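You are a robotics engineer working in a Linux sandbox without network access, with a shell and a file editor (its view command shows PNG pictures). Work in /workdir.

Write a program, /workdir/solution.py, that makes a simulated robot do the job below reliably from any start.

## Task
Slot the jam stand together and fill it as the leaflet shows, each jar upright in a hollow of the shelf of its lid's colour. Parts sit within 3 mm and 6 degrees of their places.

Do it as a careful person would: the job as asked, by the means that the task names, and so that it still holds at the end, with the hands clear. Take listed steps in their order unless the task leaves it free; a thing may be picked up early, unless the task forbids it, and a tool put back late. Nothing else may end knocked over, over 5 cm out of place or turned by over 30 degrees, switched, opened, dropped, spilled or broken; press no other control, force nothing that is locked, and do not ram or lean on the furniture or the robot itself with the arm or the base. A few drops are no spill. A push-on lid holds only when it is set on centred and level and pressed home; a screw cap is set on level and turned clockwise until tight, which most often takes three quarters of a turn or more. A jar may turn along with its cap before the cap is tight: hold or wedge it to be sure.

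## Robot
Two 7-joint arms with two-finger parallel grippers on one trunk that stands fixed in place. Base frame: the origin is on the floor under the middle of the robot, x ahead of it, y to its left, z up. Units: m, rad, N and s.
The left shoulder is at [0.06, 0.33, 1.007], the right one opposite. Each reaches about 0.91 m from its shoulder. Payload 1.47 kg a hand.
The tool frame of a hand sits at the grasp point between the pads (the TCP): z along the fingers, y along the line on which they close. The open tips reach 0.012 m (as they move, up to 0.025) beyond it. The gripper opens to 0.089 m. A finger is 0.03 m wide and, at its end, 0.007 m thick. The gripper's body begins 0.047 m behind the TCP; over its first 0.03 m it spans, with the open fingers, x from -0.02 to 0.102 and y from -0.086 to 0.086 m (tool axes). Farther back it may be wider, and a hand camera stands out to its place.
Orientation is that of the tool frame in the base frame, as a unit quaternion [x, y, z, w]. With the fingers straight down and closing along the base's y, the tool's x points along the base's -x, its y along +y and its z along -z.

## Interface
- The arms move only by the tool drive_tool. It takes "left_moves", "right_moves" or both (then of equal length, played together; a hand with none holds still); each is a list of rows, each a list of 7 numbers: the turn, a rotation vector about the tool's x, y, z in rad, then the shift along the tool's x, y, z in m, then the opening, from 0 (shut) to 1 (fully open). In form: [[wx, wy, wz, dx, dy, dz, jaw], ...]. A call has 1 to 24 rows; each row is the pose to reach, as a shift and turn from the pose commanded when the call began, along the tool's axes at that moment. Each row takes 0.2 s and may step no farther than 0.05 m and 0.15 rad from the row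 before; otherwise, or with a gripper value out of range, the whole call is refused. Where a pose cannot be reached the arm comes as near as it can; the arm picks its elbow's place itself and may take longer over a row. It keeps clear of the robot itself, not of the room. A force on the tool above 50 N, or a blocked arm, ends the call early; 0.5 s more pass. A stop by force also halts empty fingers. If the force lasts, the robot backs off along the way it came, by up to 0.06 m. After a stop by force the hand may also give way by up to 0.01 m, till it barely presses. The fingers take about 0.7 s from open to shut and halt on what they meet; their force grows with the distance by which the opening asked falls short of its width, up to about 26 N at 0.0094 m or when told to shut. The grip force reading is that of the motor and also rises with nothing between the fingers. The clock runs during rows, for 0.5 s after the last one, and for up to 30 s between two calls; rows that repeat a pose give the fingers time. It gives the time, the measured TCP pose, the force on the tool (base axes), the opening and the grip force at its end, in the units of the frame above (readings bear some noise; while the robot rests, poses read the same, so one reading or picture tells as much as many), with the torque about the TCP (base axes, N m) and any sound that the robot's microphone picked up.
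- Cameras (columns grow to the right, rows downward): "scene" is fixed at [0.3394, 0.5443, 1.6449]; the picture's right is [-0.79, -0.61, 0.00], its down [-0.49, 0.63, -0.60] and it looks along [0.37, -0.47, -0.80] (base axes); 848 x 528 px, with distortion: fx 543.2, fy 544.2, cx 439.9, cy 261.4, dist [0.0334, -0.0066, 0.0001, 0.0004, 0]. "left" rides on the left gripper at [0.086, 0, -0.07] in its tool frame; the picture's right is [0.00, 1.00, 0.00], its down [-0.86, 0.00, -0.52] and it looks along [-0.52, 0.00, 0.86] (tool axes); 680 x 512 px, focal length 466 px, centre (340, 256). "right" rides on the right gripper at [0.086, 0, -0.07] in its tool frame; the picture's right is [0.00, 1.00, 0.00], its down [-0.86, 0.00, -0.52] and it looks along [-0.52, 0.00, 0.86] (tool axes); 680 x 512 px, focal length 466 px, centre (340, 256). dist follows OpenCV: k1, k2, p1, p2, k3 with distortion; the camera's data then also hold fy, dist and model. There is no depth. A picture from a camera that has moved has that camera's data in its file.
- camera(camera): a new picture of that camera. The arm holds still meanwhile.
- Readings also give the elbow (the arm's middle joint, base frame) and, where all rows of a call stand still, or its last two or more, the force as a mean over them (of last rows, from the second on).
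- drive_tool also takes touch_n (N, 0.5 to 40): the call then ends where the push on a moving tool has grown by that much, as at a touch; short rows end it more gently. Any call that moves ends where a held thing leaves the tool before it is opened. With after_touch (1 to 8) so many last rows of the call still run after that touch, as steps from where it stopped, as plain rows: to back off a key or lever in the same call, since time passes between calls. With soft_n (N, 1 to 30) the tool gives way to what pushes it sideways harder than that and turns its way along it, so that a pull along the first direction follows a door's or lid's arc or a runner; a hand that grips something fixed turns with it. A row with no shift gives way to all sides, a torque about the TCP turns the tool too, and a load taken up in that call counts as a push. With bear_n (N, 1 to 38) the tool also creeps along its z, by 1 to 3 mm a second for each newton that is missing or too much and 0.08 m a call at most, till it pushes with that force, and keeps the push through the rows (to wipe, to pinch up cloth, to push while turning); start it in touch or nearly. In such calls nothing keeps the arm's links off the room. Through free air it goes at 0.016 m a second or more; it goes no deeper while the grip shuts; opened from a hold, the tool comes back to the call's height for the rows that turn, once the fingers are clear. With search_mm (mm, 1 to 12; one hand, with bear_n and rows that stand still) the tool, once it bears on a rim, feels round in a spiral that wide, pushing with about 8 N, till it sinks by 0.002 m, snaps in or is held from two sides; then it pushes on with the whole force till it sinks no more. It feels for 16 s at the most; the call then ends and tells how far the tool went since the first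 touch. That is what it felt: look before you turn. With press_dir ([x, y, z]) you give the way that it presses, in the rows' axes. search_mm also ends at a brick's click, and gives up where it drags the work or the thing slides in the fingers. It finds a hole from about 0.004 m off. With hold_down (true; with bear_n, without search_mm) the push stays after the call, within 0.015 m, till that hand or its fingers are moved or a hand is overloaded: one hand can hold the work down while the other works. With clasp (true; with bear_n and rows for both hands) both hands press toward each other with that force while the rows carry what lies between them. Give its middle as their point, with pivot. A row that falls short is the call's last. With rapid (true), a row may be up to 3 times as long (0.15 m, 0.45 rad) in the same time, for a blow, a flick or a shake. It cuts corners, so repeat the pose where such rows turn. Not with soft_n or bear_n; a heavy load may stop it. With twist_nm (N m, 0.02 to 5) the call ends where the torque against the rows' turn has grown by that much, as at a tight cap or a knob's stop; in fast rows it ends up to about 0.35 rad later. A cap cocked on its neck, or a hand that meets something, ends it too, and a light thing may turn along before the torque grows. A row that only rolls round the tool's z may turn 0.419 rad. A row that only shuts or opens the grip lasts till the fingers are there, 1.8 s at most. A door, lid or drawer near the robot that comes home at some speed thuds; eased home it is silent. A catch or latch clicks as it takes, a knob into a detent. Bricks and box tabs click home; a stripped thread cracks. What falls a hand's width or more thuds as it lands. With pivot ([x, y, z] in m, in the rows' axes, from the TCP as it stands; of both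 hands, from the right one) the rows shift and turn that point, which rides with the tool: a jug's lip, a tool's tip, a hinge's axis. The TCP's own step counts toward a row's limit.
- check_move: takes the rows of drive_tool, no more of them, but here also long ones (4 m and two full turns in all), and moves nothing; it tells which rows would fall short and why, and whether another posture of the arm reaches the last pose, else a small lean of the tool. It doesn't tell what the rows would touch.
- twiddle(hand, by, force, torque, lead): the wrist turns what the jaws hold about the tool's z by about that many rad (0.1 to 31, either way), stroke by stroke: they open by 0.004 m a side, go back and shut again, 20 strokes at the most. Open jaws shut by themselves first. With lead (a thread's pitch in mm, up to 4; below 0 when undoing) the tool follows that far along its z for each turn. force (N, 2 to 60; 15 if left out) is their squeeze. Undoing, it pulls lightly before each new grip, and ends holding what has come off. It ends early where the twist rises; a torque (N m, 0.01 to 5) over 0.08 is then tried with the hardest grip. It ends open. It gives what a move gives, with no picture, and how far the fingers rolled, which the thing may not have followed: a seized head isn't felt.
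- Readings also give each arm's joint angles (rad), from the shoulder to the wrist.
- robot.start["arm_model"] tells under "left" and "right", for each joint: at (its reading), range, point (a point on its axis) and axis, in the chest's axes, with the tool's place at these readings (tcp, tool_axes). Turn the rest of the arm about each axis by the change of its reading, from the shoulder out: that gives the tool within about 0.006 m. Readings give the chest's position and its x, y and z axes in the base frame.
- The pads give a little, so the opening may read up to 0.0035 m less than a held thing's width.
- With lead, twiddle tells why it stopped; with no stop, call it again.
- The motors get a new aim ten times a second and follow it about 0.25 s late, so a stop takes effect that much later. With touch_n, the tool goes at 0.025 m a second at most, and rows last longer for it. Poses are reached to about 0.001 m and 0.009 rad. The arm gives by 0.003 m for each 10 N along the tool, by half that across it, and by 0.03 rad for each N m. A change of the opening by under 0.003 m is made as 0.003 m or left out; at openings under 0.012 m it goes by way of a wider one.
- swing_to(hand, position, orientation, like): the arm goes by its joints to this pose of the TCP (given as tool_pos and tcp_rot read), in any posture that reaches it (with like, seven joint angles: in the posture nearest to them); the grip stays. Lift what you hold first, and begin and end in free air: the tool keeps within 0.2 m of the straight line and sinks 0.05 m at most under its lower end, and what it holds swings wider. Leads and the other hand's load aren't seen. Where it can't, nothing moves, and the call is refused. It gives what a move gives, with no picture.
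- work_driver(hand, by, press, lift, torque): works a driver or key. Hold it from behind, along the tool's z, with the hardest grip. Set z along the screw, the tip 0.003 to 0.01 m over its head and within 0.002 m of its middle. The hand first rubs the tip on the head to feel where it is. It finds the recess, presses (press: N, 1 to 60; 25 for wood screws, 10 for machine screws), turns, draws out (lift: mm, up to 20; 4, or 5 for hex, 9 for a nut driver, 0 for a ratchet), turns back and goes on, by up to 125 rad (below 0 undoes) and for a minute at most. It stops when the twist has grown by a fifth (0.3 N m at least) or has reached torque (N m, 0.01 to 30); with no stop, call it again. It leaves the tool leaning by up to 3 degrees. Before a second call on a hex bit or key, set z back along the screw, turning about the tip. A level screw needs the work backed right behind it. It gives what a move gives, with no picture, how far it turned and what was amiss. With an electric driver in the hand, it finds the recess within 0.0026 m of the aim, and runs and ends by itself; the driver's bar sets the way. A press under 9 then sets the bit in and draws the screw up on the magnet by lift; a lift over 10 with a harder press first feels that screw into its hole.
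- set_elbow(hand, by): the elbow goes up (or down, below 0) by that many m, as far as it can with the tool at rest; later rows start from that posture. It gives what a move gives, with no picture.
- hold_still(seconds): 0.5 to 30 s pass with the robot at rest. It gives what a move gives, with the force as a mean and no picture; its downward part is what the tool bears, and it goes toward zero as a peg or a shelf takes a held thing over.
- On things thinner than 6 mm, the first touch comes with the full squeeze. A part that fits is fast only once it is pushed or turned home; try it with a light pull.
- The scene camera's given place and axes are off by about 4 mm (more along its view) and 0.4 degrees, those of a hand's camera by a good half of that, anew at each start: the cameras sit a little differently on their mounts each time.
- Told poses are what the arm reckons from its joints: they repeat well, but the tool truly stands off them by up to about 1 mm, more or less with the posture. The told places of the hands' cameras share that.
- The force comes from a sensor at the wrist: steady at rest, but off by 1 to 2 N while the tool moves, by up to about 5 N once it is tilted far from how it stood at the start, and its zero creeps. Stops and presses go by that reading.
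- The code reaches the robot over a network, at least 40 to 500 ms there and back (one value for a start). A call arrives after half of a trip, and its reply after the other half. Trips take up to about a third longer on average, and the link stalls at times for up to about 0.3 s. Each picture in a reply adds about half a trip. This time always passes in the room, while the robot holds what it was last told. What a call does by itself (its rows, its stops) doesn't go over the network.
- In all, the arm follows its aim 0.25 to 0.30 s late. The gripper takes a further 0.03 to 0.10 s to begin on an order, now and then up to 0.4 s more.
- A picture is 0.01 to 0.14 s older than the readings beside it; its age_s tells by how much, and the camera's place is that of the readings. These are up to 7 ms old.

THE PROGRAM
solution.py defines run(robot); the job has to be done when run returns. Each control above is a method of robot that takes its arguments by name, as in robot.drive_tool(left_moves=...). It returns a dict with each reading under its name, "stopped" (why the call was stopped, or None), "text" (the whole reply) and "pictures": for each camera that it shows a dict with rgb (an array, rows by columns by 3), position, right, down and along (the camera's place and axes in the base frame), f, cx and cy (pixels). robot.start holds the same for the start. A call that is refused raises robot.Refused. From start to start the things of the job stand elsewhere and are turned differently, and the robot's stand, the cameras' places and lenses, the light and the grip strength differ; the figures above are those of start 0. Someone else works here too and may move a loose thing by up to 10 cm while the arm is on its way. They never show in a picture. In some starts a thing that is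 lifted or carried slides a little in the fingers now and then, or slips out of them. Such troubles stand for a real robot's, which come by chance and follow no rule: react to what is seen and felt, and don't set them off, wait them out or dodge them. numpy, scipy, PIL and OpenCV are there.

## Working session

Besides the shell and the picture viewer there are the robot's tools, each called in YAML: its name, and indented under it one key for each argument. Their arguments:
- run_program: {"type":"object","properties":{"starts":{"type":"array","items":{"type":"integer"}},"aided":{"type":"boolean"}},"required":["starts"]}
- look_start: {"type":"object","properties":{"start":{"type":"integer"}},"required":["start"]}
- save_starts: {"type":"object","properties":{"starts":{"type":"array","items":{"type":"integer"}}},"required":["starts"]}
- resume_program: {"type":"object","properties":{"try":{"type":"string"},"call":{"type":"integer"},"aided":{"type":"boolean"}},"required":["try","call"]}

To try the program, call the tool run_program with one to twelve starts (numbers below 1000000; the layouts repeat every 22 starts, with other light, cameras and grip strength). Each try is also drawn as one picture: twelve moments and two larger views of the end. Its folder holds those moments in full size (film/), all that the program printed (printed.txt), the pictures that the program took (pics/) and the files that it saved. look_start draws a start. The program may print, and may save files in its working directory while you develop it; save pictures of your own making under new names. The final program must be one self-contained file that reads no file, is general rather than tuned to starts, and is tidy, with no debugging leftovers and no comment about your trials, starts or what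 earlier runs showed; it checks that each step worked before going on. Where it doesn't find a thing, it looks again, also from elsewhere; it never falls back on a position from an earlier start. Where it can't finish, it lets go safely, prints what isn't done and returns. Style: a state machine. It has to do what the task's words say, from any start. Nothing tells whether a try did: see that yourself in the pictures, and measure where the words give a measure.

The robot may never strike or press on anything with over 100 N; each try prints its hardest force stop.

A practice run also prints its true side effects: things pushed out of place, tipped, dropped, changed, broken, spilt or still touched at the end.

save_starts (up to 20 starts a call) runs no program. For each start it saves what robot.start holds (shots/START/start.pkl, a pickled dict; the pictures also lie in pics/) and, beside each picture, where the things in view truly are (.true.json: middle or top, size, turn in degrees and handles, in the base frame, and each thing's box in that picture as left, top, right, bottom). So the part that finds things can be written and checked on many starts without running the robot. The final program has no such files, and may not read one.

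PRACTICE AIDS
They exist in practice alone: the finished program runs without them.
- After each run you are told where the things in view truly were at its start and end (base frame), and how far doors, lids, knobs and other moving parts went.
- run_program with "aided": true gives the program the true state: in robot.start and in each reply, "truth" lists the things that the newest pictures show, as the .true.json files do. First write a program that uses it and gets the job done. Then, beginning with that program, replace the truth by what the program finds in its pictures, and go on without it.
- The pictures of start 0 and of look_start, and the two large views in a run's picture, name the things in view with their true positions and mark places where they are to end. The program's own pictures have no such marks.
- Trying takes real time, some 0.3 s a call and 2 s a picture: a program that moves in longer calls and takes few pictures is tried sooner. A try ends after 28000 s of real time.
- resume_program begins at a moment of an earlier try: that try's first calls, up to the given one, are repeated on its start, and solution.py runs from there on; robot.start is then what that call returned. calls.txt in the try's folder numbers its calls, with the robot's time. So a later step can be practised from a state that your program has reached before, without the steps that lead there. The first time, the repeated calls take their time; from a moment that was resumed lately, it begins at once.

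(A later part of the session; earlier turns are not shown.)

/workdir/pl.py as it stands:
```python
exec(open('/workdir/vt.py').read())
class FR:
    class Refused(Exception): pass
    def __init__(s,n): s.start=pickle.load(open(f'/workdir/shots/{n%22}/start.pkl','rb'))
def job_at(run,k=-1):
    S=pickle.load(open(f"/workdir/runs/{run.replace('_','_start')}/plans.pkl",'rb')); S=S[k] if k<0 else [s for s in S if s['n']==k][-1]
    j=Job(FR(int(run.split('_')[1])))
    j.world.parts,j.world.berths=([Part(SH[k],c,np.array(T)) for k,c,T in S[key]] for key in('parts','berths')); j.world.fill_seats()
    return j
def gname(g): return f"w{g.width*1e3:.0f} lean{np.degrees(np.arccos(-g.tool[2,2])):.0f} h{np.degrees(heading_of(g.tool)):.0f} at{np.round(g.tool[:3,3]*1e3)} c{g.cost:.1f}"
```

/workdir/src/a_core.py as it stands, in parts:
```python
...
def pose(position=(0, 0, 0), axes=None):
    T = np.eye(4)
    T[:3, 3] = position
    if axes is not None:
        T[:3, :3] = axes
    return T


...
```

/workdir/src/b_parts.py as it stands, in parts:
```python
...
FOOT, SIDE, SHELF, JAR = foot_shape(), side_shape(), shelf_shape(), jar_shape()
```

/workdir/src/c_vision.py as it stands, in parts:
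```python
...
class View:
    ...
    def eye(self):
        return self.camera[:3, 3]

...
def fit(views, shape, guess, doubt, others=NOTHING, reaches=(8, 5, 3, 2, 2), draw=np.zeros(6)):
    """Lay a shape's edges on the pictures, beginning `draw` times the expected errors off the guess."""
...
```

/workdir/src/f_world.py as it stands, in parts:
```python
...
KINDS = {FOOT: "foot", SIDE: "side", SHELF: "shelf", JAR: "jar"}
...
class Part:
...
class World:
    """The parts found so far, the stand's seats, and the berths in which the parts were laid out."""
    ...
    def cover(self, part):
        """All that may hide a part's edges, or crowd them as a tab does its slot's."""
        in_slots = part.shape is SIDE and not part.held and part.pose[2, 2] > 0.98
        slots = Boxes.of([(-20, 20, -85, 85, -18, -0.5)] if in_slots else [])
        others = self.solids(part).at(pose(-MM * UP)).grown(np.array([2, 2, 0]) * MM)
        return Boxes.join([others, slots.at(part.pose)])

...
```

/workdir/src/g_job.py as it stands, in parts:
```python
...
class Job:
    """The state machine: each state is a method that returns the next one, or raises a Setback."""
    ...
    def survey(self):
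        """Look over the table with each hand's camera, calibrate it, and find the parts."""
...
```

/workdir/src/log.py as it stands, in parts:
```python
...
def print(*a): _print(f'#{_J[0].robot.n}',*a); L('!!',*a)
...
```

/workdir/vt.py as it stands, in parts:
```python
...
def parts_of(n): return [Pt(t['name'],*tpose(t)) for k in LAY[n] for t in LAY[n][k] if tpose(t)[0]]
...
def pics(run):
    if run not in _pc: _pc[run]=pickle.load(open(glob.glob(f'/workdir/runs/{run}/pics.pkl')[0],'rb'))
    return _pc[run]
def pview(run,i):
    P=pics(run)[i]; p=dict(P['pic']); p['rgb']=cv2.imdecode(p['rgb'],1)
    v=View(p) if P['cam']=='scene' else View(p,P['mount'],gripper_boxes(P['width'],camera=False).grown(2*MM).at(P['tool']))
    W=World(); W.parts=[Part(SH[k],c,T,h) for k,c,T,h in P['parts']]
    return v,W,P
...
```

```bash
cd /workdir && cat src/g_job.py
```

```text
# ---------------------------------------------------------------- choosing the next transfer

@dataclass
class Transfer:
    """One part's way from where it lies to a seat or, without one, to a place to be taken anew from."""
    cost: float
    part: Part
    seat: Seat
    arm: Arm
    grasp: Grasp
    start: np.ndarray
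    end: np.ndarray
    in_hand: np.ndarray = None
    setbacks: int = 0


class Planner:
    def __init__(self, world, arms):
        self.world, self.arms = world, arms
        self.penalties = Counter()

    def holds(self, part, T):
        """(effort, way round) for each arm and grasp that can hold the part where it lies at T."""
        obstacles = self.world.solids(part)
        ways = {(arm, grasp): easiest(arm.kinematics, part.shape, T, grasp, obstacles)
                for arm in self.arms for grasp in GRASPS[part.shape]}
        return {key: way for key, way in ways.items() if way[0] < np.inf}

    def link(self, part, seat, picks, places):
        """The easiest transfer by a hold that is common to both ends, or None."""
        transfers = [Transfer(key[1].cost + self.penalties[key] + effort + places[key][0],
                              part, seat, *key, start, places[key][1])
                     for key, (effort, start) in picks.items() if key in places]
        return cheapest(transfers)

    def stopovers(self, part):
        """Free places to set a part down on, so that it can be taken another way."""
        berths = [berth.pose @ level(0, 0, 0, yaw) for berth in self.world.berths if berth.shape is part.shape
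                  for yaw in ((0, np.pi) if part.shape is SIDE else (0,))]
        return [T for T in berths if part.shape.boxes.at(T).clearance(self.world.solids(part)) > 2 * MM]

    def relay(self, part, picks, places):
        """The first leg of the easiest transfer by way of a stopover, or None."""
        legs = []
        for T in self.stopovers(part):
            holds = self.holds(part, T)
            first, second = self.link(part, None, picks, holds), self.link(part, None, holds, places)
            if first and second:
                first.cost += second.cost + 0.5
                legs.append(first)
        return cheapest(legs)

    def next_transfer(self):
        """A transfer for the leaflet's next step: its hardest seat first, and a fallen part before the others."""
        world = self.world
        empty = [seat for seat in world.seats if seat.part is None]
        step = empty[0].shape, empty[0].colour
        parts = [part for part in world.parts if (part.shape, part.colour) == step and part not in world.stand()]
        strays = [part for part in parts if np.dot(gap(part.pose, resting(part.shape, part.pose)), (1, 0.1)) > 8 * MM]
        picks = {part: self.holds(part, part.pose) for part in strays or parts}
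        options = []
        for seat in filter(lambda seat: (seat.shape, seat.colour) == step, empty):
            places = self.holds(strays[0] if strays else Part(*step, None), world.goal(seat))
            best = cheapest(self.link(part, seat, picks[part], places) for part in picks)
            if not best or best.cost > 2:
                best = cheapest([best, *(self.relay(part, picks[part], places) for part in picks)])
            options.append(best)
        return max(filter(None, options), key=lambda transfer: transfer.cost, default=None)


def cheapest(transfers):
    return min(filter(None, transfers), key=lambda transfer: transfer.cost, default=None)


# ---------------------------------------------------------------- the job

class State(Enum):
    SURVEY = auto()
    SEEK = auto()
    PLAN = auto()
    APPROACH = auto()
    GRASP = auto()
    CARRY = auto()
    SEAT = auto()
    RELEASE = auto()
    CHECK = auto()
    INSPECT = auto()
    PRESS = auto()
    RECOVER = auto()
    FINISH = auto()
    END = auto()


STATIONS = [("right", [(0.50, -0.42), (0.70, -0.15)]), ("left", [(0.50, 0.30), (0.72, 0.15)]),
            ("left", [(0.66, 0.42), (0.40, 0.10)]), ("right", [(0.40, -0.20), (0.62, -0.55)])]
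VANTAGES = sorted(itertools.product(*2 * [np.arange(-5, 6) * 0.04], (0, 0.04, 0.08)),
                  key=lambda offset: np.linalg.norm(offset) + offset[2])
SIDE_VIEWS = np.array([(-0.03, -0.18, 0.31), (-0.17, 0, 0.31), (-0.03, 0.18, 0.31)])
SWING_HEIGHT = 1.1
TIPS_CLEAR = {SIDE: 0.06, SHELF: 0.022, JAR: 0.042}
HELD_DOUBT = {SIDE: spread(0.1, 0.1, 0.3, 0.2), SHELF: spread(0.6, 0.6, 0.7, 0.7), JAR: spread(0.25, 0.25, 0.5, 0.4)}
SLIDING = np.diag([0.3 * DEG, 6 * DEG, 0.3 * DEG, 4 * MM, 0.3 * MM, 4 * MM])
PROBES = np.vstack([[0, 0], [0, 0], polygon(0, 0, 1.0, 4), polygon(0, 0, 1.8, 6)]) * MM
SQUEEZE = 10 * MM
HOME_PUSHES = {SIDE: [(8, 0.8 * MM), (14, 2.5 * MM)], SHELF: [(8, 0.8 * MM), (13, 1.4 * MM)], JAR: [(6, 2.2 * MM)]}
MOST_SETBACKS = 10
MOST_PUSHES = 3


class Job:
    """The state machine: each state is a method that returns the next one, or raises a Setback."""

    def __init__(self, robot):
        self.arms = {hand: Arm(robot, hand) for hand in ("left", "right")}
        self.arm = self.arms["right"]
        self.world = World()
        self.planner = Planner(self.world, self.arms.values())
        self.transfer = None
        self.places = []
        self.inspected = False
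        self.setbacks, self.pushed = Counter(), Counter()

    def run(self):
        state = State.SURVEY
        while state is not State.END:
            try:
                state = getattr(self, state.name.lower())()
            except Setback as trouble:
                print(f"{state.name}: {trouble}")
                state = State.RECOVER if self.may_try_again() else State.FINISH

    def may_try_again(self):
        progress = len(self.world.stand())
        self.setbacks[progress] += 1
        return self.setbacks[progress] < MOST_SETBACKS

    # -- moving about and looking

    def body(self, arm):
        """The hand with its load, in the tool's frame, and all that they must keep clear of."""
        load = [part for part in self.world.parts if part.held and arm is self.transfer.arm]
        boxes = [part.shape.boxes.at(self.transfer.in_hand) for part in load]
        return Boxes.join([gripper_boxes(max(arm.opening, arm.width)), *boxes]), self.world.solids(*load)

    def travel(self, arm, goal):
        """Take a hand and its load to a pose, once the other arm is out of the way."""
        for other in self.arms.values():
            if other is not arm and goal is not arm.rest and other.distance(other.rest) > 0.03:
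                self.travel(other, other.rest)
        self.arm = arm
        posture = arm.kinematics.best(goal)
        high = max(arm.aim[2, 3], goal[2, 3]) > SWING_HEIGHT + 0.02
        if posture and arm.grip is None and (high or arm.twisted() and arm.distance(goal) > 0.12):
            arm.rise(SWING_HEIGHT - arm.aim[2, 3])
            if arm.pose[2, 3] > SWING_HEIGHT - 0.04:
                arm.swing(arm.kinematics.within_reach(moved(goal, max(SWING_HEIGHT - goal[2, 3], 0) * UP)), posture[1])
        arm.drive(route(arm.kinematics, arm.aim, goal, *self.body(arm)))

    def look_down(self, arm, target, offsets, headings=(0.0,)):
        views = []
        for offset, heading in itertools.product(offsets, headings):
            tool = viewpoint(arm.kinematics, np.array(target), offset, heading, self.world.backdrop())
            if tool is not None:
                arm.opening = FULL_OPENING
                self.travel(arm, tool)
                views.append(arm.look())
        return views

    def look_round(self, target):
        """Close pictures of a place from three sides, by the nearer arm."""
        arm = min(self.arms.values(), key=lambda arm: np.linalg.norm(target - arm.kinematics.shoulder))
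        return self.look_down(arm, target, SIDE_VIEWS @ self.world.outward().T)

    def look_at(self, arm, near, *groups):
        """A picture from the pose nearest to `near` from which each group of parts can be measured in all directions."""
        body, obstacles = self.body(arm)
        obstacles = Boxes.join([obstacles, self.world.backdrop()])
        near = arm.kinematics.within_reach(near)
        best, firmest = near, 0
        for tool in (moved(near, offset) for offset in VANTAGES):
            if arm.kinematics.best(tool) and body.at(tool).clearance(obstacles) > 0.015:
                self.follow(tool)
                firm = min(self.world.firmness(arm.outlook(tool), group) for group in groups)
                if firm > firmest + 3:
                    best, firmest = tool, firm
                if firmest > 20:
                    break
        self.travel(arm, best)
        arm.settle()
        self.follow(arm.pose)
        return arm.look()

    def follow(self, tool):
        if self.transfer and self.transfer.part.held:
            self.transfer.part.pose = tool @ self.transfer.in_hand

    def calibrate_camera(self, arm, views):
        """Correct a camera's mount by its pictures of the flat parts."""
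        marks = [part for part in self.world.parts if part.shape in (FOOT, SHELF)]
        for part in marks:
            part.pose = resting(part.shape, part.pose)
        for _ in range(2):
            fits = [(view, part, refit([view], part.shape, part.pose, spread(1, 5, 10, 10), self.world.solids(part)))
                    for view in views for part in marks]
            sightings = [(view, part, seen) for view, part, seen in fits if seen.support > 0.76 and seen.count > 120]
            if len({view for view, _, _ in sightings}) < 3:
                return
            arm.mount, arm.calibrated = calibrate(sightings), True
            for view, part, seen in sightings:
                part.pose = resting(part.shape, view.told @ arm.mount @ inverse(view.camera) @ seen.pose)
            for view in views:
                view.mount = arm.mount

    def start_seeking(self, first=None):
        """List the places to search: where a part was lost or its like lie, then farther and farther off."""
        world = self.world
        known = [part.pose[:2, 3] for part in sorted(world.parts, key=lambda part: not world.lacks(part.shape))]
        first = known[0] if first is None else first
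        self.places = []
        for place in [first, *sorted(known, key=lambda xy: np.linalg.norm(xy - first)), *polygon(*first, 0.25, 6)]:
            place = np.append(np.clip(place, *WORK_AREA + [[0.1], [-0.1]]), TABLE_Z + 0.03)
            if all(np.linalg.norm(place - other) > 0.14 for other in self.places):
                self.places.append(place)
        return State.SEEK

    # -- finding the parts

    def survey(self):
        """Look over the table with each hand's camera, calibrate it, and find the parts."""
        world = self.world
        for hand, places in STATIONS:
            arm = self.arms[hand]
            if arm.calibrated:
                continue
            views = [view for place in places for view in self.look_down(arm, (*place, TABLE_Z), [0.53 * UP])]
            for view in views:
                world.discover_resting([view], WORK_AREA, (FOOT, SHELF), spread(0.3, 2, 4, 5))
            marks = [part.pose[:3, 3] for part in world.parts if part.shape in (FOOT, SHELF)]
            if marks:
                nearest = min(marks, key=lambda mark: np.linalg.norm(mark - arm.kinematics.shoulder))
                views += self.look_down(arm, nearest, [0.33 * UP], (-1.3, 0.0, 1.3))
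                self.calibrate_camera(arm, views)
            if arm.calibrated:
                world.discover_resting(views, WORK_AREA)
        require(all(arm.calibrated for arm in self.arms.values()), "too little is seen to calibrate the cameras")
        return self.start_seeking() if world.missing() else State.PLAN

    def seek(self):
        """Look closely at one place for the parts that are missing, however they lie."""
        world, place = self.world, self.places.pop(0)
        views = self.look_round(place)
        if views:
            self.take_stock(views, place)
        return State.SEEK if world.missing() and self.places else State.PLAN

    def take_stock(self, views, place):
        """What is lost is sought first, as it may hide others; then whatever else turns out to be gone."""
        world, area = self.world, around(place, 0.2)
        world.discover_anyhow(views, area)
        lost = world.missing()
        world.review(views)
        if world.missing() != lost:
            world.discover_anyhow(views, area)
        world.fill_seats()

    def plan(self):
        world = self.world
        self.transfer = None
        if not world.foot:
            return State.FINISH
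        world.berths = world.berths or [copy.copy(part) for part in world.parts]
        complete = all(seat.part for seat in world.seats)
        if not self.inspected and (complete or self.faults()):
            return State.INSPECT
        self.transfer = None if complete else self.planner.next_transfer()
        if not self.transfer or not (self.transfer.seat or self.may_try_again()):
            return State.FINISH
        return State.APPROACH

    # -- taking a part

    def grasp_pose(self, off=0.0):
        move = self.transfer
        move.part.pose = nearest_way(move.part.shape, move.part.pose, move.start)
        tool = move.part.pose @ move.grasp.tool
        return moved(tool, off * way_out(tool))

    def approach(self):
        """Measure the part from above it, and once more with the fingers just over it."""
        arm, part = self.transfer.arm, self.transfer.part
        arm.opening = self.transfer.grasp.opening
        view = self.look_at(arm, self.grasp_pose(0.11), [part])
        require(self.world.sees(view, part, spread(0.1, 1, 3, 0.4)), f"the {part} is not where it was")
        require(colour_of([view], part.shape, part.pose) in (part.colour, None), f"this is no {part}")
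        self.travel(arm, arm.kinematics.within_reach(self.grasp_pose(TIPS_CLEAR[part.shape])))
        require(self.world.sees(arm.look(), part, spread(0.05, 0.1, 0.5, 0.2)), f"the {part} is not where it was")
        return State.GRASP

    def grasp(self):
        move = self.transfer
        arm, part, grasp = move.arm, move.part, move.grasp
        tool = self.grasp_pose()
        advance = (tip_reach(grasp.width) - tip_reach(grasp.opening)) * -tool[2, 2]
        arm.drive([self.grasp_pose(0.02), self.grasp_pose(-advance - 3 * MM) if grasp.in_hollow else tool], touch_n=3)
        require(arm.pose[2, 3] - tool[2, 3] < 2 * MM, f"the fingers met something above the {part}")
        if grasp.in_hollow:
            arm.shift((advance + 0.8 * MM) * UP)
        arm.set_opening(max(grasp.width - SQUEEZE, 0.0))
        arm.grip = grasp.width
        if not arm.holding():
            arm.set_opening(grasp.opening)
            raise Setback(f"the fingers did not close on the {part}")
        self.world.sees(arm.look(), part, spread(0.05, 0.2, 0.7, 0.2))
        move.start, move.in_hand, part.held = part.pose, inverse(arm.pose) @ part.pose, True
        arm.shift(0.02 * UP, pace=0.005)
        return State.CARRY

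    # -- putting it in

    def check_load(self, view):
        """Measure how the part sits in the fingers, where it may have slid."""
        move, world = self.transfer, self.world
        arm, part = move.arm, move.part
        self.follow(arm.pose)
        slid = adjoint(moved(arm.pose, -part.pose[:3, 3])) @ SLIDING
        require(world.sees(view, part, HELD_DOUBT[part.shape])
                or world.sees(view, part, slid, starts=40, reaches=(14, 8, 5, 3, 2, 2)),
                f"the {part} is not seen in the fingers")
        move.in_hand = inverse(arm.pose) @ part.pose

    def seat_pose(self, off=0.0):
        """The tool's pose with the part home, or above that; there a shelf keeps off the step behind it."""
        move = self.transfer
        shift = off * UP
        if move.seat:
            move.end = nearest_way(move.part.shape, self.world.goal(move.seat), move.end)
            if off and move.part.shape is SHELF:
                shift -= 5 * MM * self.world.foot.pose[:3, 1]
        return moved(move.end @ inverse(move.in_hand), shift)

    def carry(self):
        """Bring the part over its place, and measure both there with the same camera."""
        move, world = self.transfer, self.world
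        view = self.look_at(move.arm, self.seat_pose(0.06), world.stand() if move.seat else [move.part])
        self.check_load(view)
        if move.seat:
            require(world.locate_stand([view]), "the stand is not where it was")
            for bearer in world.bearers(move.seat):
                world.sees(view, bearer.part, spread(0.05, 0.1, 0.4, 0.2))
        self.travel(move.arm, self.seat_pose(DEPTH[move.part.shape] + 12 * MM))
        return State.SEAT

    def seat(self):
        """Lower the part lightly till it goes in, feeling round where it meets the rim, then push it home."""
        move = self.transfer
        arm, depth = move.arm, DEPTH[move.part.shape]

        def lower(force, slack):
            if arm.pose[2, 3] - home[2, 3] > slack:
                arm.drive([moved(home, -20 * MM * UP)], pace=3 * MM, touch_n=force)
            return arm.pose[2, 3] - home[2, 3] <= slack

        for probe in PROBES:
            arm.drive([self.seat_pose(depth + 4 * MM)], touch_n=3)
            self.check_load(arm.look())
            home = moved(self.seat_pose(), (*probe, 0))
            arm.drive([moved(home, (depth + 3 * MM) * UP)], pace=3 * MM)
            if lower(3, depth - 3 * MM) or lower(5, depth - 3 * MM):
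                break
            arm.drive([moved(home, (depth + 4 * MM) * UP)])
        else:
            raise Setback(f"the {move.part} does not go in")
        for force, slack in HOME_PUSHES[move.part.shape]:
            lower(force, slack)
        return State.RELEASE

    def release(self):
        move = self.transfer
        arm, part = move.arm, move.part
        part.pose, part.held, self.inspected = move.end, False, False
        arm.set_opening(move.grasp.opening)
        arm.shift(0.02 * way_out(arm.aim), pace=0.007)
        arm.rise(0.09)
        return State.CHECK

    def check(self):
        move, world = self.transfer, self.world
        view = self.look_at(move.arm, move.arm.aim, [move.part], world.stand() if move.seat else [move.part])
        require(not move.seat or world.locate_stand([view]), "the stand is not where it was")
        require(world.sees(view, move.part, spread(0.5, 0.5, 1, 1)), f"the {move.part} is not where it was put")
        world.fill_seats()
        require(not move.seat or move.seat.part, f"the {move.part} does not sit in its place")
        self.planner.penalties.clear()
        return State.INSPECT if move.seat and move.seat.shape is SHELF else State.PLAN

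    # -- truing up

    def faults(self):
        return [fault for fault in self.world.faults() if self.pushed[fault[1:]] < MOST_PUSHES]

    def inspect(self):
        """Measure the stand and each part in it from three sides."""
        world = self.world
        middle = apply(world.foot.pose, 0.06 * UP)
        lost = world.missing()
        self.take_stock(self.look_round(middle), middle)
        if world.missing() - lost:
            return self.start_seeking(middle[:2]) if self.may_try_again() else State.FINISH
        self.inspected = True
        return State.PRESS if self.faults() else State.PLAN

    def press(self):
        """Push the spot that is farthest off toward its place with the shut fingers."""
        world = self.world
        distance, seat, push = max(self.faults(), key=lambda fault: fault[0])
        self.pushed[seat, push] += 1
        ways = [(effort(arm.kinematics, seat.part.pose @ tool, 0.0, world.solids()) + tool[2, 2], arm, tool)
                for arm in self.arms.values() for tool in push.tools]
        cost, arm, tool = min(ways, key=lambda way: way[0])
        if cost == np.inf:
            return State.PRESS if self.faults() else State.PLAN
        arm.opening = 0.0
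        view = self.look_at(arm, moved(seat.part.pose @ tool, 0.08 * UP), world.stand())
        require(world.locate_stand([view]), "the stand is not where it was")
        ready, way = seat.part.pose @ tool, seat.part.pose[:3, :3] @ push.way
        self.travel(arm, moved(ready, 0.025 * UP))
        arm.drive([ready], touch_n=3)
        require(arm.pose[2, 3] - ready[2, 3] < 2 * MM, f"the fingers met something above the {seat.part}")
        arm.shift((PUSH_GAP + distance + push.beyond) * way, pace=3 * MM, touch_n=push.force)
        arm.drive([ready], pace=5 * MM)
        arm.rise(0.08)
        return State.INSPECT

    # -- setbacks and the end

    def withdraw(self):
        """Set down whatever the hand still has, and lift it clear."""
        arm = self.arm
        arm.set_opening(arm.opening)
        if arm.width > arm.opening + 4 * MM:
            arm.shift((TABLE_Z - arm.aim[2, 3]) * UP, touch_n=3)
            arm.set_opening(min(arm.width + 12 * MM, FULL_OPENING))
        for part in self.world.parts:
            part.held = False
        arm.rise(min(0.08, SWING_HEIGHT - arm.aim[2, 3]))

    def recover(self):
        """With the part still in hand, try once more and then take it back; else go and look for it."""
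        move, arm = self.transfer, self.arm
        self.inspected = False
        if move:
            move.setbacks += 1
            self.planner.penalties[move.arm, move.grasp] += 0.4
            self.follow(move.arm.pose)
            if arm.holding() and move.setbacks < 4:
                if move.setbacks > 1:
                    move.seat, move.end = None, move.start
                return State.CARRY
        self.withdraw()
        self.transfer = None
        if move:
            self.world.forget(move.part)
            return self.start_seeking(move.part.pose[:2, 3])
        if not all(arm.calibrated for arm in self.arms.values()):
            return State.SURVEY
        return State.SEEK if self.places and self.world.missing() else State.PLAN

    def finish(self):
        try:
            self.withdraw()
            for arm in self.arms.values():
                if arm.distance(arm.rest) > 0.03:
                    self.travel(arm, arm.rest)
        except Setback as trouble:
            print(f"Not done: the hands could not be parked, as {trouble}.")
        empty = [str(Part(seat.shape, seat.colour, None)) for seat in self.world.seats if seat.part is None]
        askew = {str(seat.part) for distance, seat, _ in self.world.faults() if distance > 3 * MM}
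        if empty:
            print("Not done: still to be put in:", ", ".join(empty))
        if askew:
            print("Not done: more than 3 mm off:", ", ".join(askew))
        if not empty and not askew:
            print("The stand is built and filled.")
        return State.END


def run(robot):
    Job(robot).run()
```

```bash
cd /workdir && cat src/d_plan.py src/e_arm.py
```

```text
# ---------------------------------------------------------------- grasps

@dataclass(eq=False)
class Grasp:
    tool: np.ndarray        # the TCP in the part's frame
    opening: float          # to come down and to let go
    width: float            # what the shut gripper should read
    cost: float
    in_hollow: bool = False


def dipped(x, y, depth, width, heading, lean):
    """The TCP at which the pads dip `depth` under a top face, evenly about x, y (millimetres)."""
    axes, way, lean = hand_down(heading, lean), np.copysign(1, lean), abs(lean)
    ahead = min(30 * np.cos(lean), depth / max(np.tan(lean), 1e-3))
    behind = depth * np.tan(lean)
    corner = apply(level(x, y, -depth, heading), (way * (behind - ahead) / 2, 0, 0)) * MM
    return pose(corner + axes @ (way * 15 * MM, 0, -tip_reach(width * MM)), axes)


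def side_grasps():
    """Across the thickness, best deep down and near the middle; else by the ends of the middle tab."""
    for way, lean, y, depth in itertools.product((-1, 1), (0, 15, 30, 45, 60), (-60, -25, 8, 35, 60), (20, 30, 40)):
        axes = hand_down(way * np.pi / 2, lean * DEG)
        z = max(z for colour, z in STEP_Z.items() if y > STEP_Y[colour] - 31) - depth
        tool = pose(np.array([0, y, z + 8]) * MM - (tip_reach(9 * MM) - 8 * MM) * axes[:, 2], axes)
        if z > 15 and hand_boxes(20 * MM).at(tool).clearance(SIDE.boxes) > 5 * MM:
            cost = ((y - 10) / 60) ** 2 + ((lean - 20) / 60) ** 2 + (40 - depth) / 60 + 0.1 * (way > 0)
            yield Grasp(tool, 20 * MM, 9 * MM, cost)
    for heading, lean in itertools.product((0, np.pi), np.array([15, 30, 45]) * DEG):
        axes = hand_down(heading, lean)
        tips = (STEP_Z["orange"] + 1.2 + 4.5 * np.tan(lean)) * MM * UP
        yield Grasp(pose(tips - tip_reach(22 * MM) * axes[:, 2], axes), 30 * MM, 22 * MM, 0.8 + lean ** 2)


def fallen_side_grasps():
    """From either face: by the top step, aslant so that it can be stood up, or from edge to edge."""
    for way in (-1, 1):
        face = pose((way * 4.5 * MM, 0, 0), np.array([(0, 0, 1), (0, -way, 0), (way, 0, 0)]).T)
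        for heading, lean in ((np.pi, 60), (np.pi, 45), (np.pi, 30), (np.pi, 15), (0, -25), (0, -15)):
            tool = face @ dipped(82 if lean != 60 else 84, -way * 61, 7, 61, heading, lean * DEG)
            yield Grasp(tool, 69 * MM, 61 * MM, 1.5 + ((45 - abs(lean)) / 40) ** 2)
        for heading, lean in itertools.product((-np.pi / 2, np.pi / 2), np.array([0, 20, 40]) * DEG):
            for z, y, width, cost in ((40, 0, 80, 1.0), (32.5, -28, 65, 1.3), (20, -61, 64, 2.0)):
                tool = face @ dipped(z, -way * y, 7, width, heading, lean)
                if pad_boxes((width + 8) * MM).at(tool).clearance(SIDE.boxes) > MM:
                    yield Grasp(tool, (width + 8) * MM, width * MM, cost + lean ** 2)


def shelf_grasps():
    """Across the width; else from one outer hollow to the other, or by the wall in front of a hollow."""
    for heading, lean in itertools.product((0, np.pi), np.array([0, 20, 30, 45]) * DEG):
        for x in (-58, -29, 0, 29, 58):
            yield Grasp(dipped(x, 0, 8.5, 58, heading, lean), 70 * MM, 58 * MM, (x / 70) ** 2 + 0.5 * lean ** 2)
        wall = 10 if lean else 16
        pinches = [(x, wall / 2 - 29, wall, heading, (1.5 + lean if lean else 0.4) + (x / 50) ** 2) for x in HOLLOW_X]
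        if lean:
            pinches.append((0, 0, 79, heading + np.pi / 2, 0.3 + 2 * (lean - 0.6) ** 2))
        for x, y, width, way, cost in pinches:
            yield Grasp(dipped(x, y, 5.2, width, way, lean), min(width + 12, 86) * MM, width * MM, cost, True)


def jar_grasps():
    for lean in (10, 20, 30, 40, 50):
        axes = hand_down(0, lean * DEG)
        yield Grasp(pose(-12 * MM * UP - (tip_reach(38 * MM) - 12 * MM) * axes[:, 2], axes),
                    47 * MM, 37.5 * MM, ((lean - 20) / 50) ** 2)


GRASPS = {SIDE: [*side_grasps(), *fallen_side_grasps()], SHELF: list(shelf_grasps()), JAR: list(jar_grasps())}
SYMMETRY = {FOOT: 1, SIDE: 1, SHELF: 2, JAR: 24}


@dataclass(eq=False)
class Push:
    """A way to move one spot of a seated part with the shut fingers; all in the part's frame."""
    spot: np.ndarray
    way: np.ndarray
    tools: list             # TCP poses that stand off by PUSH_GAP
    force: float
    beyond: float           # how much farther than its place the spot is driven


PUSH_GAP = 3 * MM


def pushes(tops, sunk, half_length):
    """Down on the top spots, which may be sunk, and sideways level with the first of them (millimetres)."""
    def tools(x, y, z, depth, headings):
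        return [level(0, 0, z * MM) @ dipped(x, y, depth, 0, heading * DEG, lean * DEG)
                for heading in headings for lean in (0, 20, 40)]

    off = PUSH_GAP / MM
    for x, y, z in tops:
        yield Push(np.array([x, y, z]) * MM, -UP, tools(x, y, z + sunk + off, sunk, range(0, 360, 45)), 22, 0.03)
    _, y, z = tops[0]
    for way in (-1, 1):
        sideways = tools(-way * (half_length + 7 + off), y, z, 8, (-90, 90))
        yield Push(np.array([0, y, z]) * MM, np.array([way, 0, 0]), sideways, 10, 0.2 * MM)


PUSHES = {SIDE: list(pushes([(0, STEP_Y[c], STEP_Z[c] + STEM + CROWN) for c in ("purple", "red")], 0.5, 4.5)),
          SHELF: list(pushes([(x, 0, 0) for x in HOLLOW_X[::2]], HOLLOW_DEPTH, 110))}


def way_out(tool):
    """The steepest direction along the pads: the way to come and go without brushing what they grip."""
    way = UP - tool[2, 1] * tool[:3, 1]
    return way / np.linalg.norm(way)


def effort(kinematics, tool, opening, obstacles):
    """How hard and how tight it is to come down to a tool pose; infinite where it can't be done."""
    if tool[2, 2] > -0.2 or abs(wrap(heading_of(tool) - kinematics.bearing(tool[:3, 3]))) > 2.6:
        return np.inf
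    low, high = kinematics.best(tool), kinematics.best(moved(tool, 0.025 * UP))
    if low is None or high is None:
        return np.inf
    strain, _, elbow, wrist = low
    hand = gripper_boxes(opening)
    room = min(hand.at(moved(tool, rise * way_out(tool))).clearance(obstacles, 8 * MM) for rise in (0, 0.025, 0.06))
    arm = Boxes.join([rod(elbow, wrist, 0.05), rod(wrist, apply(tool, (0, 0, -0.2)), 0.05)])
    if room < 0.8 * MM or arm.clearance(obstacles) < 5 * MM:
        return np.inf
    return max(strain, high[0]) + 1.5 * MM / room


def easiest(kinematics, shape, T, grasp, obstacles):
    """(effort, pose) for the easiest of the ways round in which a shape can be taken to lie at T."""
    ways = [T @ level(0, 0, 0, 2 * np.pi * k / SYMMETRY[shape]) for k in range(SYMMETRY[shape])]
    return min(((effort(kinematics, P @ grasp.tool, grasp.opening, obstacles), P) for P in ways),
               key=lambda way: way[0])


# ---------------------------------------------------------------- routes

def route(kinematics, start, goal, body, obstacles):
    """Poses that lead up, across and down, as low as leaves the body room; the wrist never winds up."""
    ends = start, goal
    away = [wrap(heading_of(T) - kinematics.bearing(T[:3, 3])) for T in ends]
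    leans = [pose(axes=turn(-heading_of(T) * UP) @ T[:3, :3]) for T in ends]

    def on_the_way(share, z):
        place = np.append(start[:2, 3] + share * (goal[:2, 3] - start[:2, 3]), z)
        heading = kinematics.bearing(place) + away[0] + share * (away[1] - away[0])
        return kinematics.within_reach(level(*place, heading) @ blend(*leans, share))

    count = 2 + int(np.linalg.norm(goal[:2, 3] - start[:2, 3]) / 0.02 + abs(away[1] - away[0]) / 0.15)
    for height in max(start[2, 3], goal[2, 3]) + np.arange(0, 0.2, 0.015):
        across = [on_the_way(share, height) for share in np.linspace(0, 1, count)]
        if all(body.at(T).clearance(obstacles, 0.015) >= 0.015 for T in across):
            break
    up = [on_the_way(0, z) for z in np.arange(start[2, 3] + 0.02, height, 0.02)]
    down = [on_the_way(1, z) for z in np.arange(height - 0.02, goal[2, 3], -0.02)]
    return [*up, across[0], *across, across[-1], *down, goal]


CAMERA_PLACE = np.array([0.085, 0.0, -0.07])
CAMERA_PITCH = 31 * DEG


def viewpoint(kinematics, target, offset, heading, obstacles):
    """A tool pose from which the camera looks at the target, from as near that offset as there is room."""
    bearing = kinematics.bearing(target)
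    for back in sorted(np.arange(-0.2, 0.6, 0.04), key=abs):
        sight = offset - apply(level(0, 0, 0, bearing), (back, 0, 0))
        slant = Rotation.from_quat([*np.cross(UP, sight), np.linalg.norm(sight) + sight[2]]).as_matrix()
        axes = slant @ hand_down(bearing + heading, CAMERA_PITCH)
        tool = pose(target + sight - axes @ CAMERA_PLACE, axes)
        posture = kinematics.best(tool)
        if posture and posture[0] < 0.6 and gripper_boxes(FULL_OPENING).at(tool).clearance(obstacles) > 0.02:
            return tool
    return None


# ---------------------------------------------------------------- one arm

class Setback(Exception):
    """A step has not worked out."""


def require(condition, trouble):
    if not condition:
        raise Setback(trouble)


class Arm:
    """Drives one arm and keeps its readings; `aim` is the pose last commanded, `grip` the width of its load."""

    def __init__(self, robot, hand):
        self.robot, self.hand = robot, hand
        self.kinematics = Kinematics(robot.start["arm_model"][hand], np.array(robot.start["chest position"]))
        side = np.sign(self.kinematics.shoulder[1])
        self.rest = pose((0.33, 0.58 * side, 1.15), hand_down(0.7 * side))
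        self.mount, self.calibrated = np.eye(4), False
        self.note(robot.start)
        self.aim, self.opening, self.grip = self.pose, FULL_OPENING, None
        self.first_view = View(robot.start["pictures"][hand])
        self.camera_place = inverse(self.pose) @ self.first_view.told

    def note(self, reply):
        place, quaternion, self.width, self.joints = (
            reply[f"{self.hand}_{name}"] for name in ("tool_pos", "tcp_rot", "gripper_width", "joint angles"))
        self.pose = pose(place, Rotation.from_quat(quaternion).as_matrix())

    def holding(self):
        return self.grip is not None and abs(self.width - self.grip) < 4 * MM

    def drive(self, waypoints, pace=0.04, **touch):
        """Move through the poses, or only up to a touch where one is asked for."""
        path = []
        for A, B in zip([self.aim, *waypoints], waypoints):
            distance, angle = gap(A, B)
            count = int(max(distance / pace, angle / 0.14)) + 1
            path += [blend(A, B, (k + 1) / count) for k in range(count)]
        for first in range(0, len(path), 24):
            leg = path[first:first + 24]
            rows = [[*twist_of(inverse(self.aim) @ T).tolist(), self.opening / FULL_OPENING] for T in leg]
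            reply = self.robot.drive_tool(**{f"{self.hand}_moves": rows}, **touch)
            self.note(reply)
            passed = (blend(A, B, k / 50) for A, B in zip([self.aim, *leg], leg) for k in range(51))
            self.aim = min(passed, key=self.distance) if reply["stopped"] else leg[-1]
            if self.distance(self.aim) > 8 * MM:
                self.aim = self.pose
                require(reply["stopped"], "the arm fell short")
            require(self.grip is None or self.holding(), "the part left the fingers")
            if reply["stopped"]:
                require(touch, "the move was stopped")
                return

    def distance(self, T):
        return np.dot(gap(T, self.pose), (1, 0.1))

    def shift(self, vector, **options):
        self.drive([moved(self.aim, vector)], **options)

    def rise(self, height):
        """Go up by that much, or as far as the arm can."""
        steps = np.linspace(0, height, 2 + int(height / 0.03))[1:] if height > 0 else []
        with contextlib.suppress(Setback):
            self.drive([self.kinematics.within_reach(moved(self.aim, step * UP)) for step in steps])

    def set_opening(self, opening):
        self.opening, self.grip = opening, None
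        self.drive([self.aim, self.aim])

    def swing(self, T, joints):
        """Go by the joints to a pose that is given in absolute terms; False if the robot refuses."""
        try:
            self.note(self.robot.swing_to(hand=self.hand, position=T[:3, 3].tolist(), like=list(map(float, joints)),
                                          orientation=Rotation.from_matrix(T[:3, :3]).as_quat().tolist()))
        except self.robot.Refused:
            return False
        self.aim = T if self.distance(T) < 8 * MM else self.pose
        return True

    def settle(self):
        """Command the aim anew, so that no error of relative moves remains."""
        self.swing(self.aim, self.joints)

    def twisted(self):
        posture = self.kinematics.best(self.aim)
        return posture is None or abs(posture[1] - self.joints).max() > 1.6

    def outlook(self, tool, picture=None):
        """The camera's view from a tool pose; without a picture it only tells what would show."""
        view = copy.copy(self.first_view) if picture is None else View(picture)
        if picture is None:
            view.told = tool @ self.camera_place
        view.mount, view.screens = self.mount, gripper_boxes(self.width, camera=False).grown(2 * MM).at(tool)
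        return view

    def look(self):
        return self.outlook(self.pose, self.robot.camera(camera=self.hand)["pictures"][self.hand])
```

```bash
cd /workdir && cat bench.py vt.py tmp/y9.py tmp/y10.py build.sh; cat /tmp/bash_jobs.1000/eaf6bcdd4072/stdout | tail -20; ls runs
```

```text
exec(open('/workdir/vt.py').read())
def triples(pattern):
    """(run, index, views, true world) for each inspect/seek triple; parts set from truth"""
    for f in sorted(glob.glob(f'/workdir/runs/{pattern}/pics.pkl')):
        run=f.split('/')[-2]; P=pics(run); i=0; known={}
        while i<len(P):
            trip=i+2<len(P) and P[i]['state'] in('inspect','seek') and all(P[i+k]['state']==P[i]['state'] and P[i+k]['cam']==P[i]['cam'] for k in(1,2))
            for p in P[i:i+(3 if trip else 1)]:
                for t in p['truth'] or []:
                    if not tpose(t)[0]: continue
                    L=known.setdefault(t['name'],[]); n={SIDE:2,JAR:3}.get(tpose(t)[0],1)
                    L[:]=[u for u in L if np.linalg.norm(np.subtract(u['centre'],t['centre']))>.008]+[t]; del L[:-n]
            if trip:
                W=World(); W.parts=[Part(tpose(t)[0],t['name'].split()[0] if tpose(t)[0] in(SHELF,JAR) else None,tpose(t)[1]) for L in known.values() for t in L]
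                yield run,i,[pview(run,i+k)[0] for k in range(3)],W; i+=3
            else: i+=1
        _pc.clear()
import sys,pickle,time
sys.path.insert(0,'/workdir')
import glob
for f in sorted(glob.glob('/workdir/src/[a-z]_*.py')): exec(open(f).read())
from shots import load,sheet
np.set_printoptions(precision=2,suppress=True,linewidth=170)
LAY=pickle.load(open('/workdir/layouts.pkl','rb'))
N10=(0,1,2,5,8,9,11,14,15,17,18,20)
def tpose(t):
    n=t['name']; c=t['centre']
    if 'foot' in n: return FOOT,level(c[0],c[1],t['foot_top_z'][1],t['yaw']*DEG)
    if 'side' in n: return SIDE,level(c[0],c[1],t['foot_top_z'][0]+0.012,t['yaw']*DEG)
    if 'shelf' in n: return SHELF,level(c[0],c[1],t['foot_top_z'][1],t['yaw']*DEG)
    if 'jam jar' in n: return JAR,level(c[0],c[1],t['foot_top_z'][1],0)
    return None,None
def draw(view,shape,T,im=None,sc=2,others=Boxes.of([]),col=(0,255,0),found=True):
    if im is None: im=cv2.resize(view.rgb.astype(np.uint8),None,fx=sc,fy=sc,interpolation=cv2.INTER_CUBIC)
    e=visible_edges(view,shape,T,others).at(T)
    if not len(e.point): return im
    p=view.project(e.point); f,n,s=seek_edges(view,e,3)
    for a,b,w in zip(p,f,s):
        ok=np.linalg.norm(a-b)<1.2 and w>0.5
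        cv2.circle(im,tuple(np.round(((a+0.5)*sc-0.5)*16).astype(int)),16,col if ok or not found else (255,0,0),-1,cv2.LINE_AA,4)
    return im
MOUNT=pose((0.0852,0,-0.0705),np.array([[0,1,0],[-0.8558,0,-0.5173],[-0.5173,0,0.8558]]).T)
def mkview(sh,mount=np.eye(4),w=0.089):
    v=View(sh[2],mount)
    if 'dist' in sh[2] or sh[0]=='scene': v.hand='scene'; return v
    tool=v.told@inverse(MOUNT)
    v.hand=min(('left','right'),key=lambda h:np.linalg.norm(np.array(sh[1][h+'_tool_pos'])-tool[:3,3]))
    w=sh[1][v.hand+'_gripper_width']; v.tool=pose(sh[1][v.hand+'_tool_pos'],Rotation.from_quat(sh[1][v.hand+'_tcp_rot']).as_matrix())
    b=Boxes.join([pad_boxes(w),hand_boxes(w)]).at(tool)
    b=Boxes(*(np.delete(a,[6,7],0) for a in vars(b).values())); b.half=b.half+0.003; v.screens=b
    return v
class Pt:
    def __init__(s,name,shape,pose): s.name,s.shape,s.pose=name,shape,pose
GROUND=Boxes.of([(0,2e3,-2e3,2e3,700,749)]); RACK=Boxes.of([(0,2e3,-2e3,2e3,700,767.5)])
def parts_of(n): return [Pt(t['name'],*tpose(t)) for k in LAY[n] for t in LAY[n][k] if tpose(t)[0]]
def oth(parts,p): return Boxes.join([RACK if p.shape is SIDE else GROUND]+[q.shape.boxes.at(q.pose) for q in parts if q is not p])
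def calibrated(n):
    s=load(f'010_start{n}'); views=[mkview(x) for x in s]; parts=parts_of(n); mounts={}
    for h in ('left','right'):
        vs=[v for v in views if v.hand==h]
        for it in range(2):
            S=[]
            for v in vs:
                for p in parts:
                    if p.shape in (FOOT,SHELF):
                        f=fit(v,p.shape,p.pose,(.02,.02,.1,.01,.01,.01),oth(parts,p),reaches=(8,5,3,2,2) if it==0 else (4,2,2))
                        if f.support>0.8 and f.count>120: S.append((v,p,f))
            m=calibrate(S)
            for v in vs: v.mount=m
        mounts[h]=m
    return s,views,parts,mounts
def loaded(n):
    M=pickle.load(open('/workdir/tmp/mounts.pkl','rb'))[n]; s=load(f'010_start{n}'); views=[mkview(x) for x in s]
    for v,x in zip(views,s): v.mount=M.get(v.hand,np.eye(4)); v.tag=x[0]
    return views,parts_of(n)
SH={v:k for k,v in KINDS.items()}
_pc={}
def pics(run):
    if run not in _pc: _pc[run]=pickle.load(open(glob.glob(f'/workdir/runs/{run}/pics.pkl')[0],'rb'))
    return _pc[run]
def pview(run,i):
    P=pics(run)[i]; p=dict(P['pic']); p['rgb']=cv2.imdecode(p['rgb'],1)
    v=View(p) if P['cam']=='scene' else View(p,P['mount'],gripper_boxes(P['width'],camera=False).grown(2*MM).at(P['tool']))
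    W=World(); W.parts=[Part(SH[k],c,T,h) for k,c,T,h in P['parts']]
    return v,W,P
def pdraw(run,i,sc=1):
    v,W,P=pview(run,i); im=cv2.resize(v.rgb.astype(np.uint8),None,fx=sc,fy=sc,interpolation=cv2.INTER_CUBIC)
    for k,g,T in P['fits']:
        c=[p for p in W.parts if p.shape is SH[k]]
        if c: im=draw(v,SH[k],T,im,sc,W.model(min(c,key=lambda p:gap(p.pose,g)[0]))[1])
    return im
exec(open('/workdir/pl.py').read())
# replay the survey offline
for f in sorted(glob.glob(f'/workdir/runs/{sys.argv[1]}/pics.pkl')):
    run=f.split('/')[-2]; n=int(run.split('start')[1]); j=Job(FR(n)); P=pics(run); idx=[i for i,p in enumerate(P) if p['state']=='survey']; t0=time.time()
    def ld(arm,target,offs,headings=(0,)):
        out=[]
        for _ in headings:
            if idx and P[idx[0]]['cam']==arm.hand: v=pview(run,idx.pop(0))[0]; v.mount=np.eye(4); out.append(v)
        return out
    j.look_down=ld
    try: j.survey()
    except Setback as e: print(e)
    true=parts_of(n%22); err=[min(np.linalg.norm(p.pose[:3,3]-q.pose[:3,3]) for q in true if q.shape is p.shape and (not p.colour or q.name.startswith(p.colour))) for p in j.world.parts]
    print(run,len(err),f'{max(err)*1e3:.1f}',[KINDS[a] for a,b in j.world.missing().elements()],f'{time.time()-t0:.0f}s',flush=True); _pc.clear()
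exec(open('/workdir/pl.py').read())
def offs(W): return ' '.join(f'{KINDS[s.shape][:2]}'+str(np.round((apply(inverse(W.foot.pose),apply(s.part.pose,q))-apply(s.place,q))*1e3,1)) for s in W.seats[:5] for q in[(0,.061,.105) if s.shape is SIDE else (0,0,0)] if s.part)
for a in sys.argv[1:]:
  run=a.split(':')[0].replace('_','_start')
  for i in map(int,a.split(':')[1].split(',')):
    j=Job(FR(0)); W=j.world=pview(run,i)[1]; W.fill_seats(); vs=[pview(run,i+k)[0] for k in range(3)]; n=len(W.parts); old=list(W.parts); t0=time.time()
    c=np.mean([v.eye+v.camera[:3,2]*(v.eye[2]-.8)/-v.camera[2,2] for v in vs],0); j.take_stock(vs,c)
    print(run,i,n,len(W.parts),[(str(p),p.pose[:3,3]*1e3,p.pose[:3,2]) for p in W.parts if p not in old],offs(W),f'{time.time()-t0:.0f}s')
#!/bin/sh
# build.sh [dev [STOP_AFTER]]
cd /workdir; cat src/[a-z]_*.py > solution.py
if [ "$1" = dev ]; then cat src/log.py >> solution.py; echo "STOP_AFTER=${2:-0}" >> solution.py; fi
python3 -m py_compile solution.py && wc -l solution.py
Terminated                 OMP_NUM_THREADS=1 python3 tmp/y7.py 1
003_start4
005_start4
006_start4
007_start4
008_start3
009_start4
010_start0
010_start1
010_start11
010_start14
010_start15
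010_start17
010_start18
010_start2
010_start20
010_start5
010_start8
010_start9
011_start1
011_start4
011_start5
011_start8
012_start0
012_start10
012_start11
012_start12
012_start13
012_start15
012_start18
012_start2
012_start3
012_start6
012_start7
012_start9
013_start0
013_start10
013_start15
013_start7
014_start1
014_start11
014_start2
014_start3
014_start5
014_start7
014_start8
014_start9
```

```bash
cd /workdir && cat > tmp/z1.py <<'E'
exec(open('/workdir/pl.py').read())
run=sys.argv[1]; n=int(run.split('start')[1]); j=Job(FR(n)); P=pics(run); idx=[i for i,p in enumerate(P) if p['state']=='survey']
print([(i,P[i]['cam']) for i in idx])
true=parts_of(n%22)
def ld(arm,target,offs,headings=(0,)):
    out=[]
    for _ in headings:
        if idx and P[idx[0]]['cam']==arm.hand: v=pview(run,idx.pop(0))[0]; v.mount=np.eye(4); out.append(v)
    return out
j.look_down=ld
od=World.discover
def disc(self,views,shape,guesses,doubt):
    fits=[fit(views,shape,T,doubt,self.cover(Part(shape,None,T)),(6,4,3,2)) for T in guesses]
    print(KINDS[shape],len(views),[(f'{f.support:.2f}',f.count,int(f.proof),int(1e3*min(np.linalg.norm(f.pose[:3,3]-q.pose[:3,3]) for q in true if q.shape is shape))) for f in sorted(fits,key=lambda f:-f.proof)[:12 if shape is JAR else 5] if f.support>.55])
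    od(self,views,shape,guesses,doubt)
World.discover=disc
try: j.survey()
except Setback as e: print(e)
E
OMP_NUM_THREADS=1 python3 tmp/z1.py 014_start2 & OMP_NUM_THREADS=1 python3 tmp/z1.py 013_start10 > tmp/o2.txt; wait; cat tmp/o2.txt
```

```text
[(0, 'right'), (1, 'right'), (2, 'right'), (3, 'right'), (4, 'right'), (5, 'left'), (6, 'left'), (7, 'left'), (8, 'left'), (9, 'left'), (10, 'right'), (11, 'right'), (12, 'right'), (13, 'right'), (14, 'right')]
foot 1 [('0.92', 51, 21, 6)]
shelf 1 []
foot 1 [('0.97', 90, 42, 6), ('0.73', 55, 12, 152), ('0.65', 42, 6, 185), ('0.57', 21, 1, 223)]
shelf 1 []
foot 1 [('0.98', 336, 160, 4)]
shelf 1 [('0.65', 93, 13, 458)]
shelf 1 []
side 3 [('0.89', 245, 96, 1), ('0.61', 216, 24, 408), ('0.63', 158, 20, 424)]
shelf 3 []
jar 3 [('0.91', 224, 91, 0), ('0.91', 195, 79, 0), ('0.86', 113, 40, 0), ('0.84', 64, 21, 0)]
too little is seen to calibrate the cameras
[(0, 'right'), (1, 'right'), (2, 'right'), (3, 'right'), (4, 'right'), (5, 'left'), (6, 'left'), (7, 'left'), (8, 'left'), (9, 'left')]
foot 1 [('0.96', 269, 122, 6), ('0.60', 131, 13, 191)]
shelf 1 []
foot 1 [('0.93', 336, 144, 6), ('0.98', 24, 11, 457)]
shelf 1 [('0.96', 261, 119, 6), ('0.94', 261, 114, 5), ('0.96', 163, 75, 4), ('0.76', 155, 40, 58), ('0.60', 257, 26, 58)]
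foot 5 [('0.94', 840, 371, 1)]
side 5 [('0.82', 835, 269, 1), ('0.82', 731, 236, 1)]
jar 5 [('0.72', 233, 51, 1), ('0.78', 176, 49, 2), ('0.82', 117, 37, 1), ('0.78', 115, 32, 0), ('0.67', 173, 30, 1), ('0.75', 117, 29, 1), ('0.71', 115, 24, 2), ('0.60', 157, 16, 1), ('0.61', 117, 12, 1)]
jar 5 []
```

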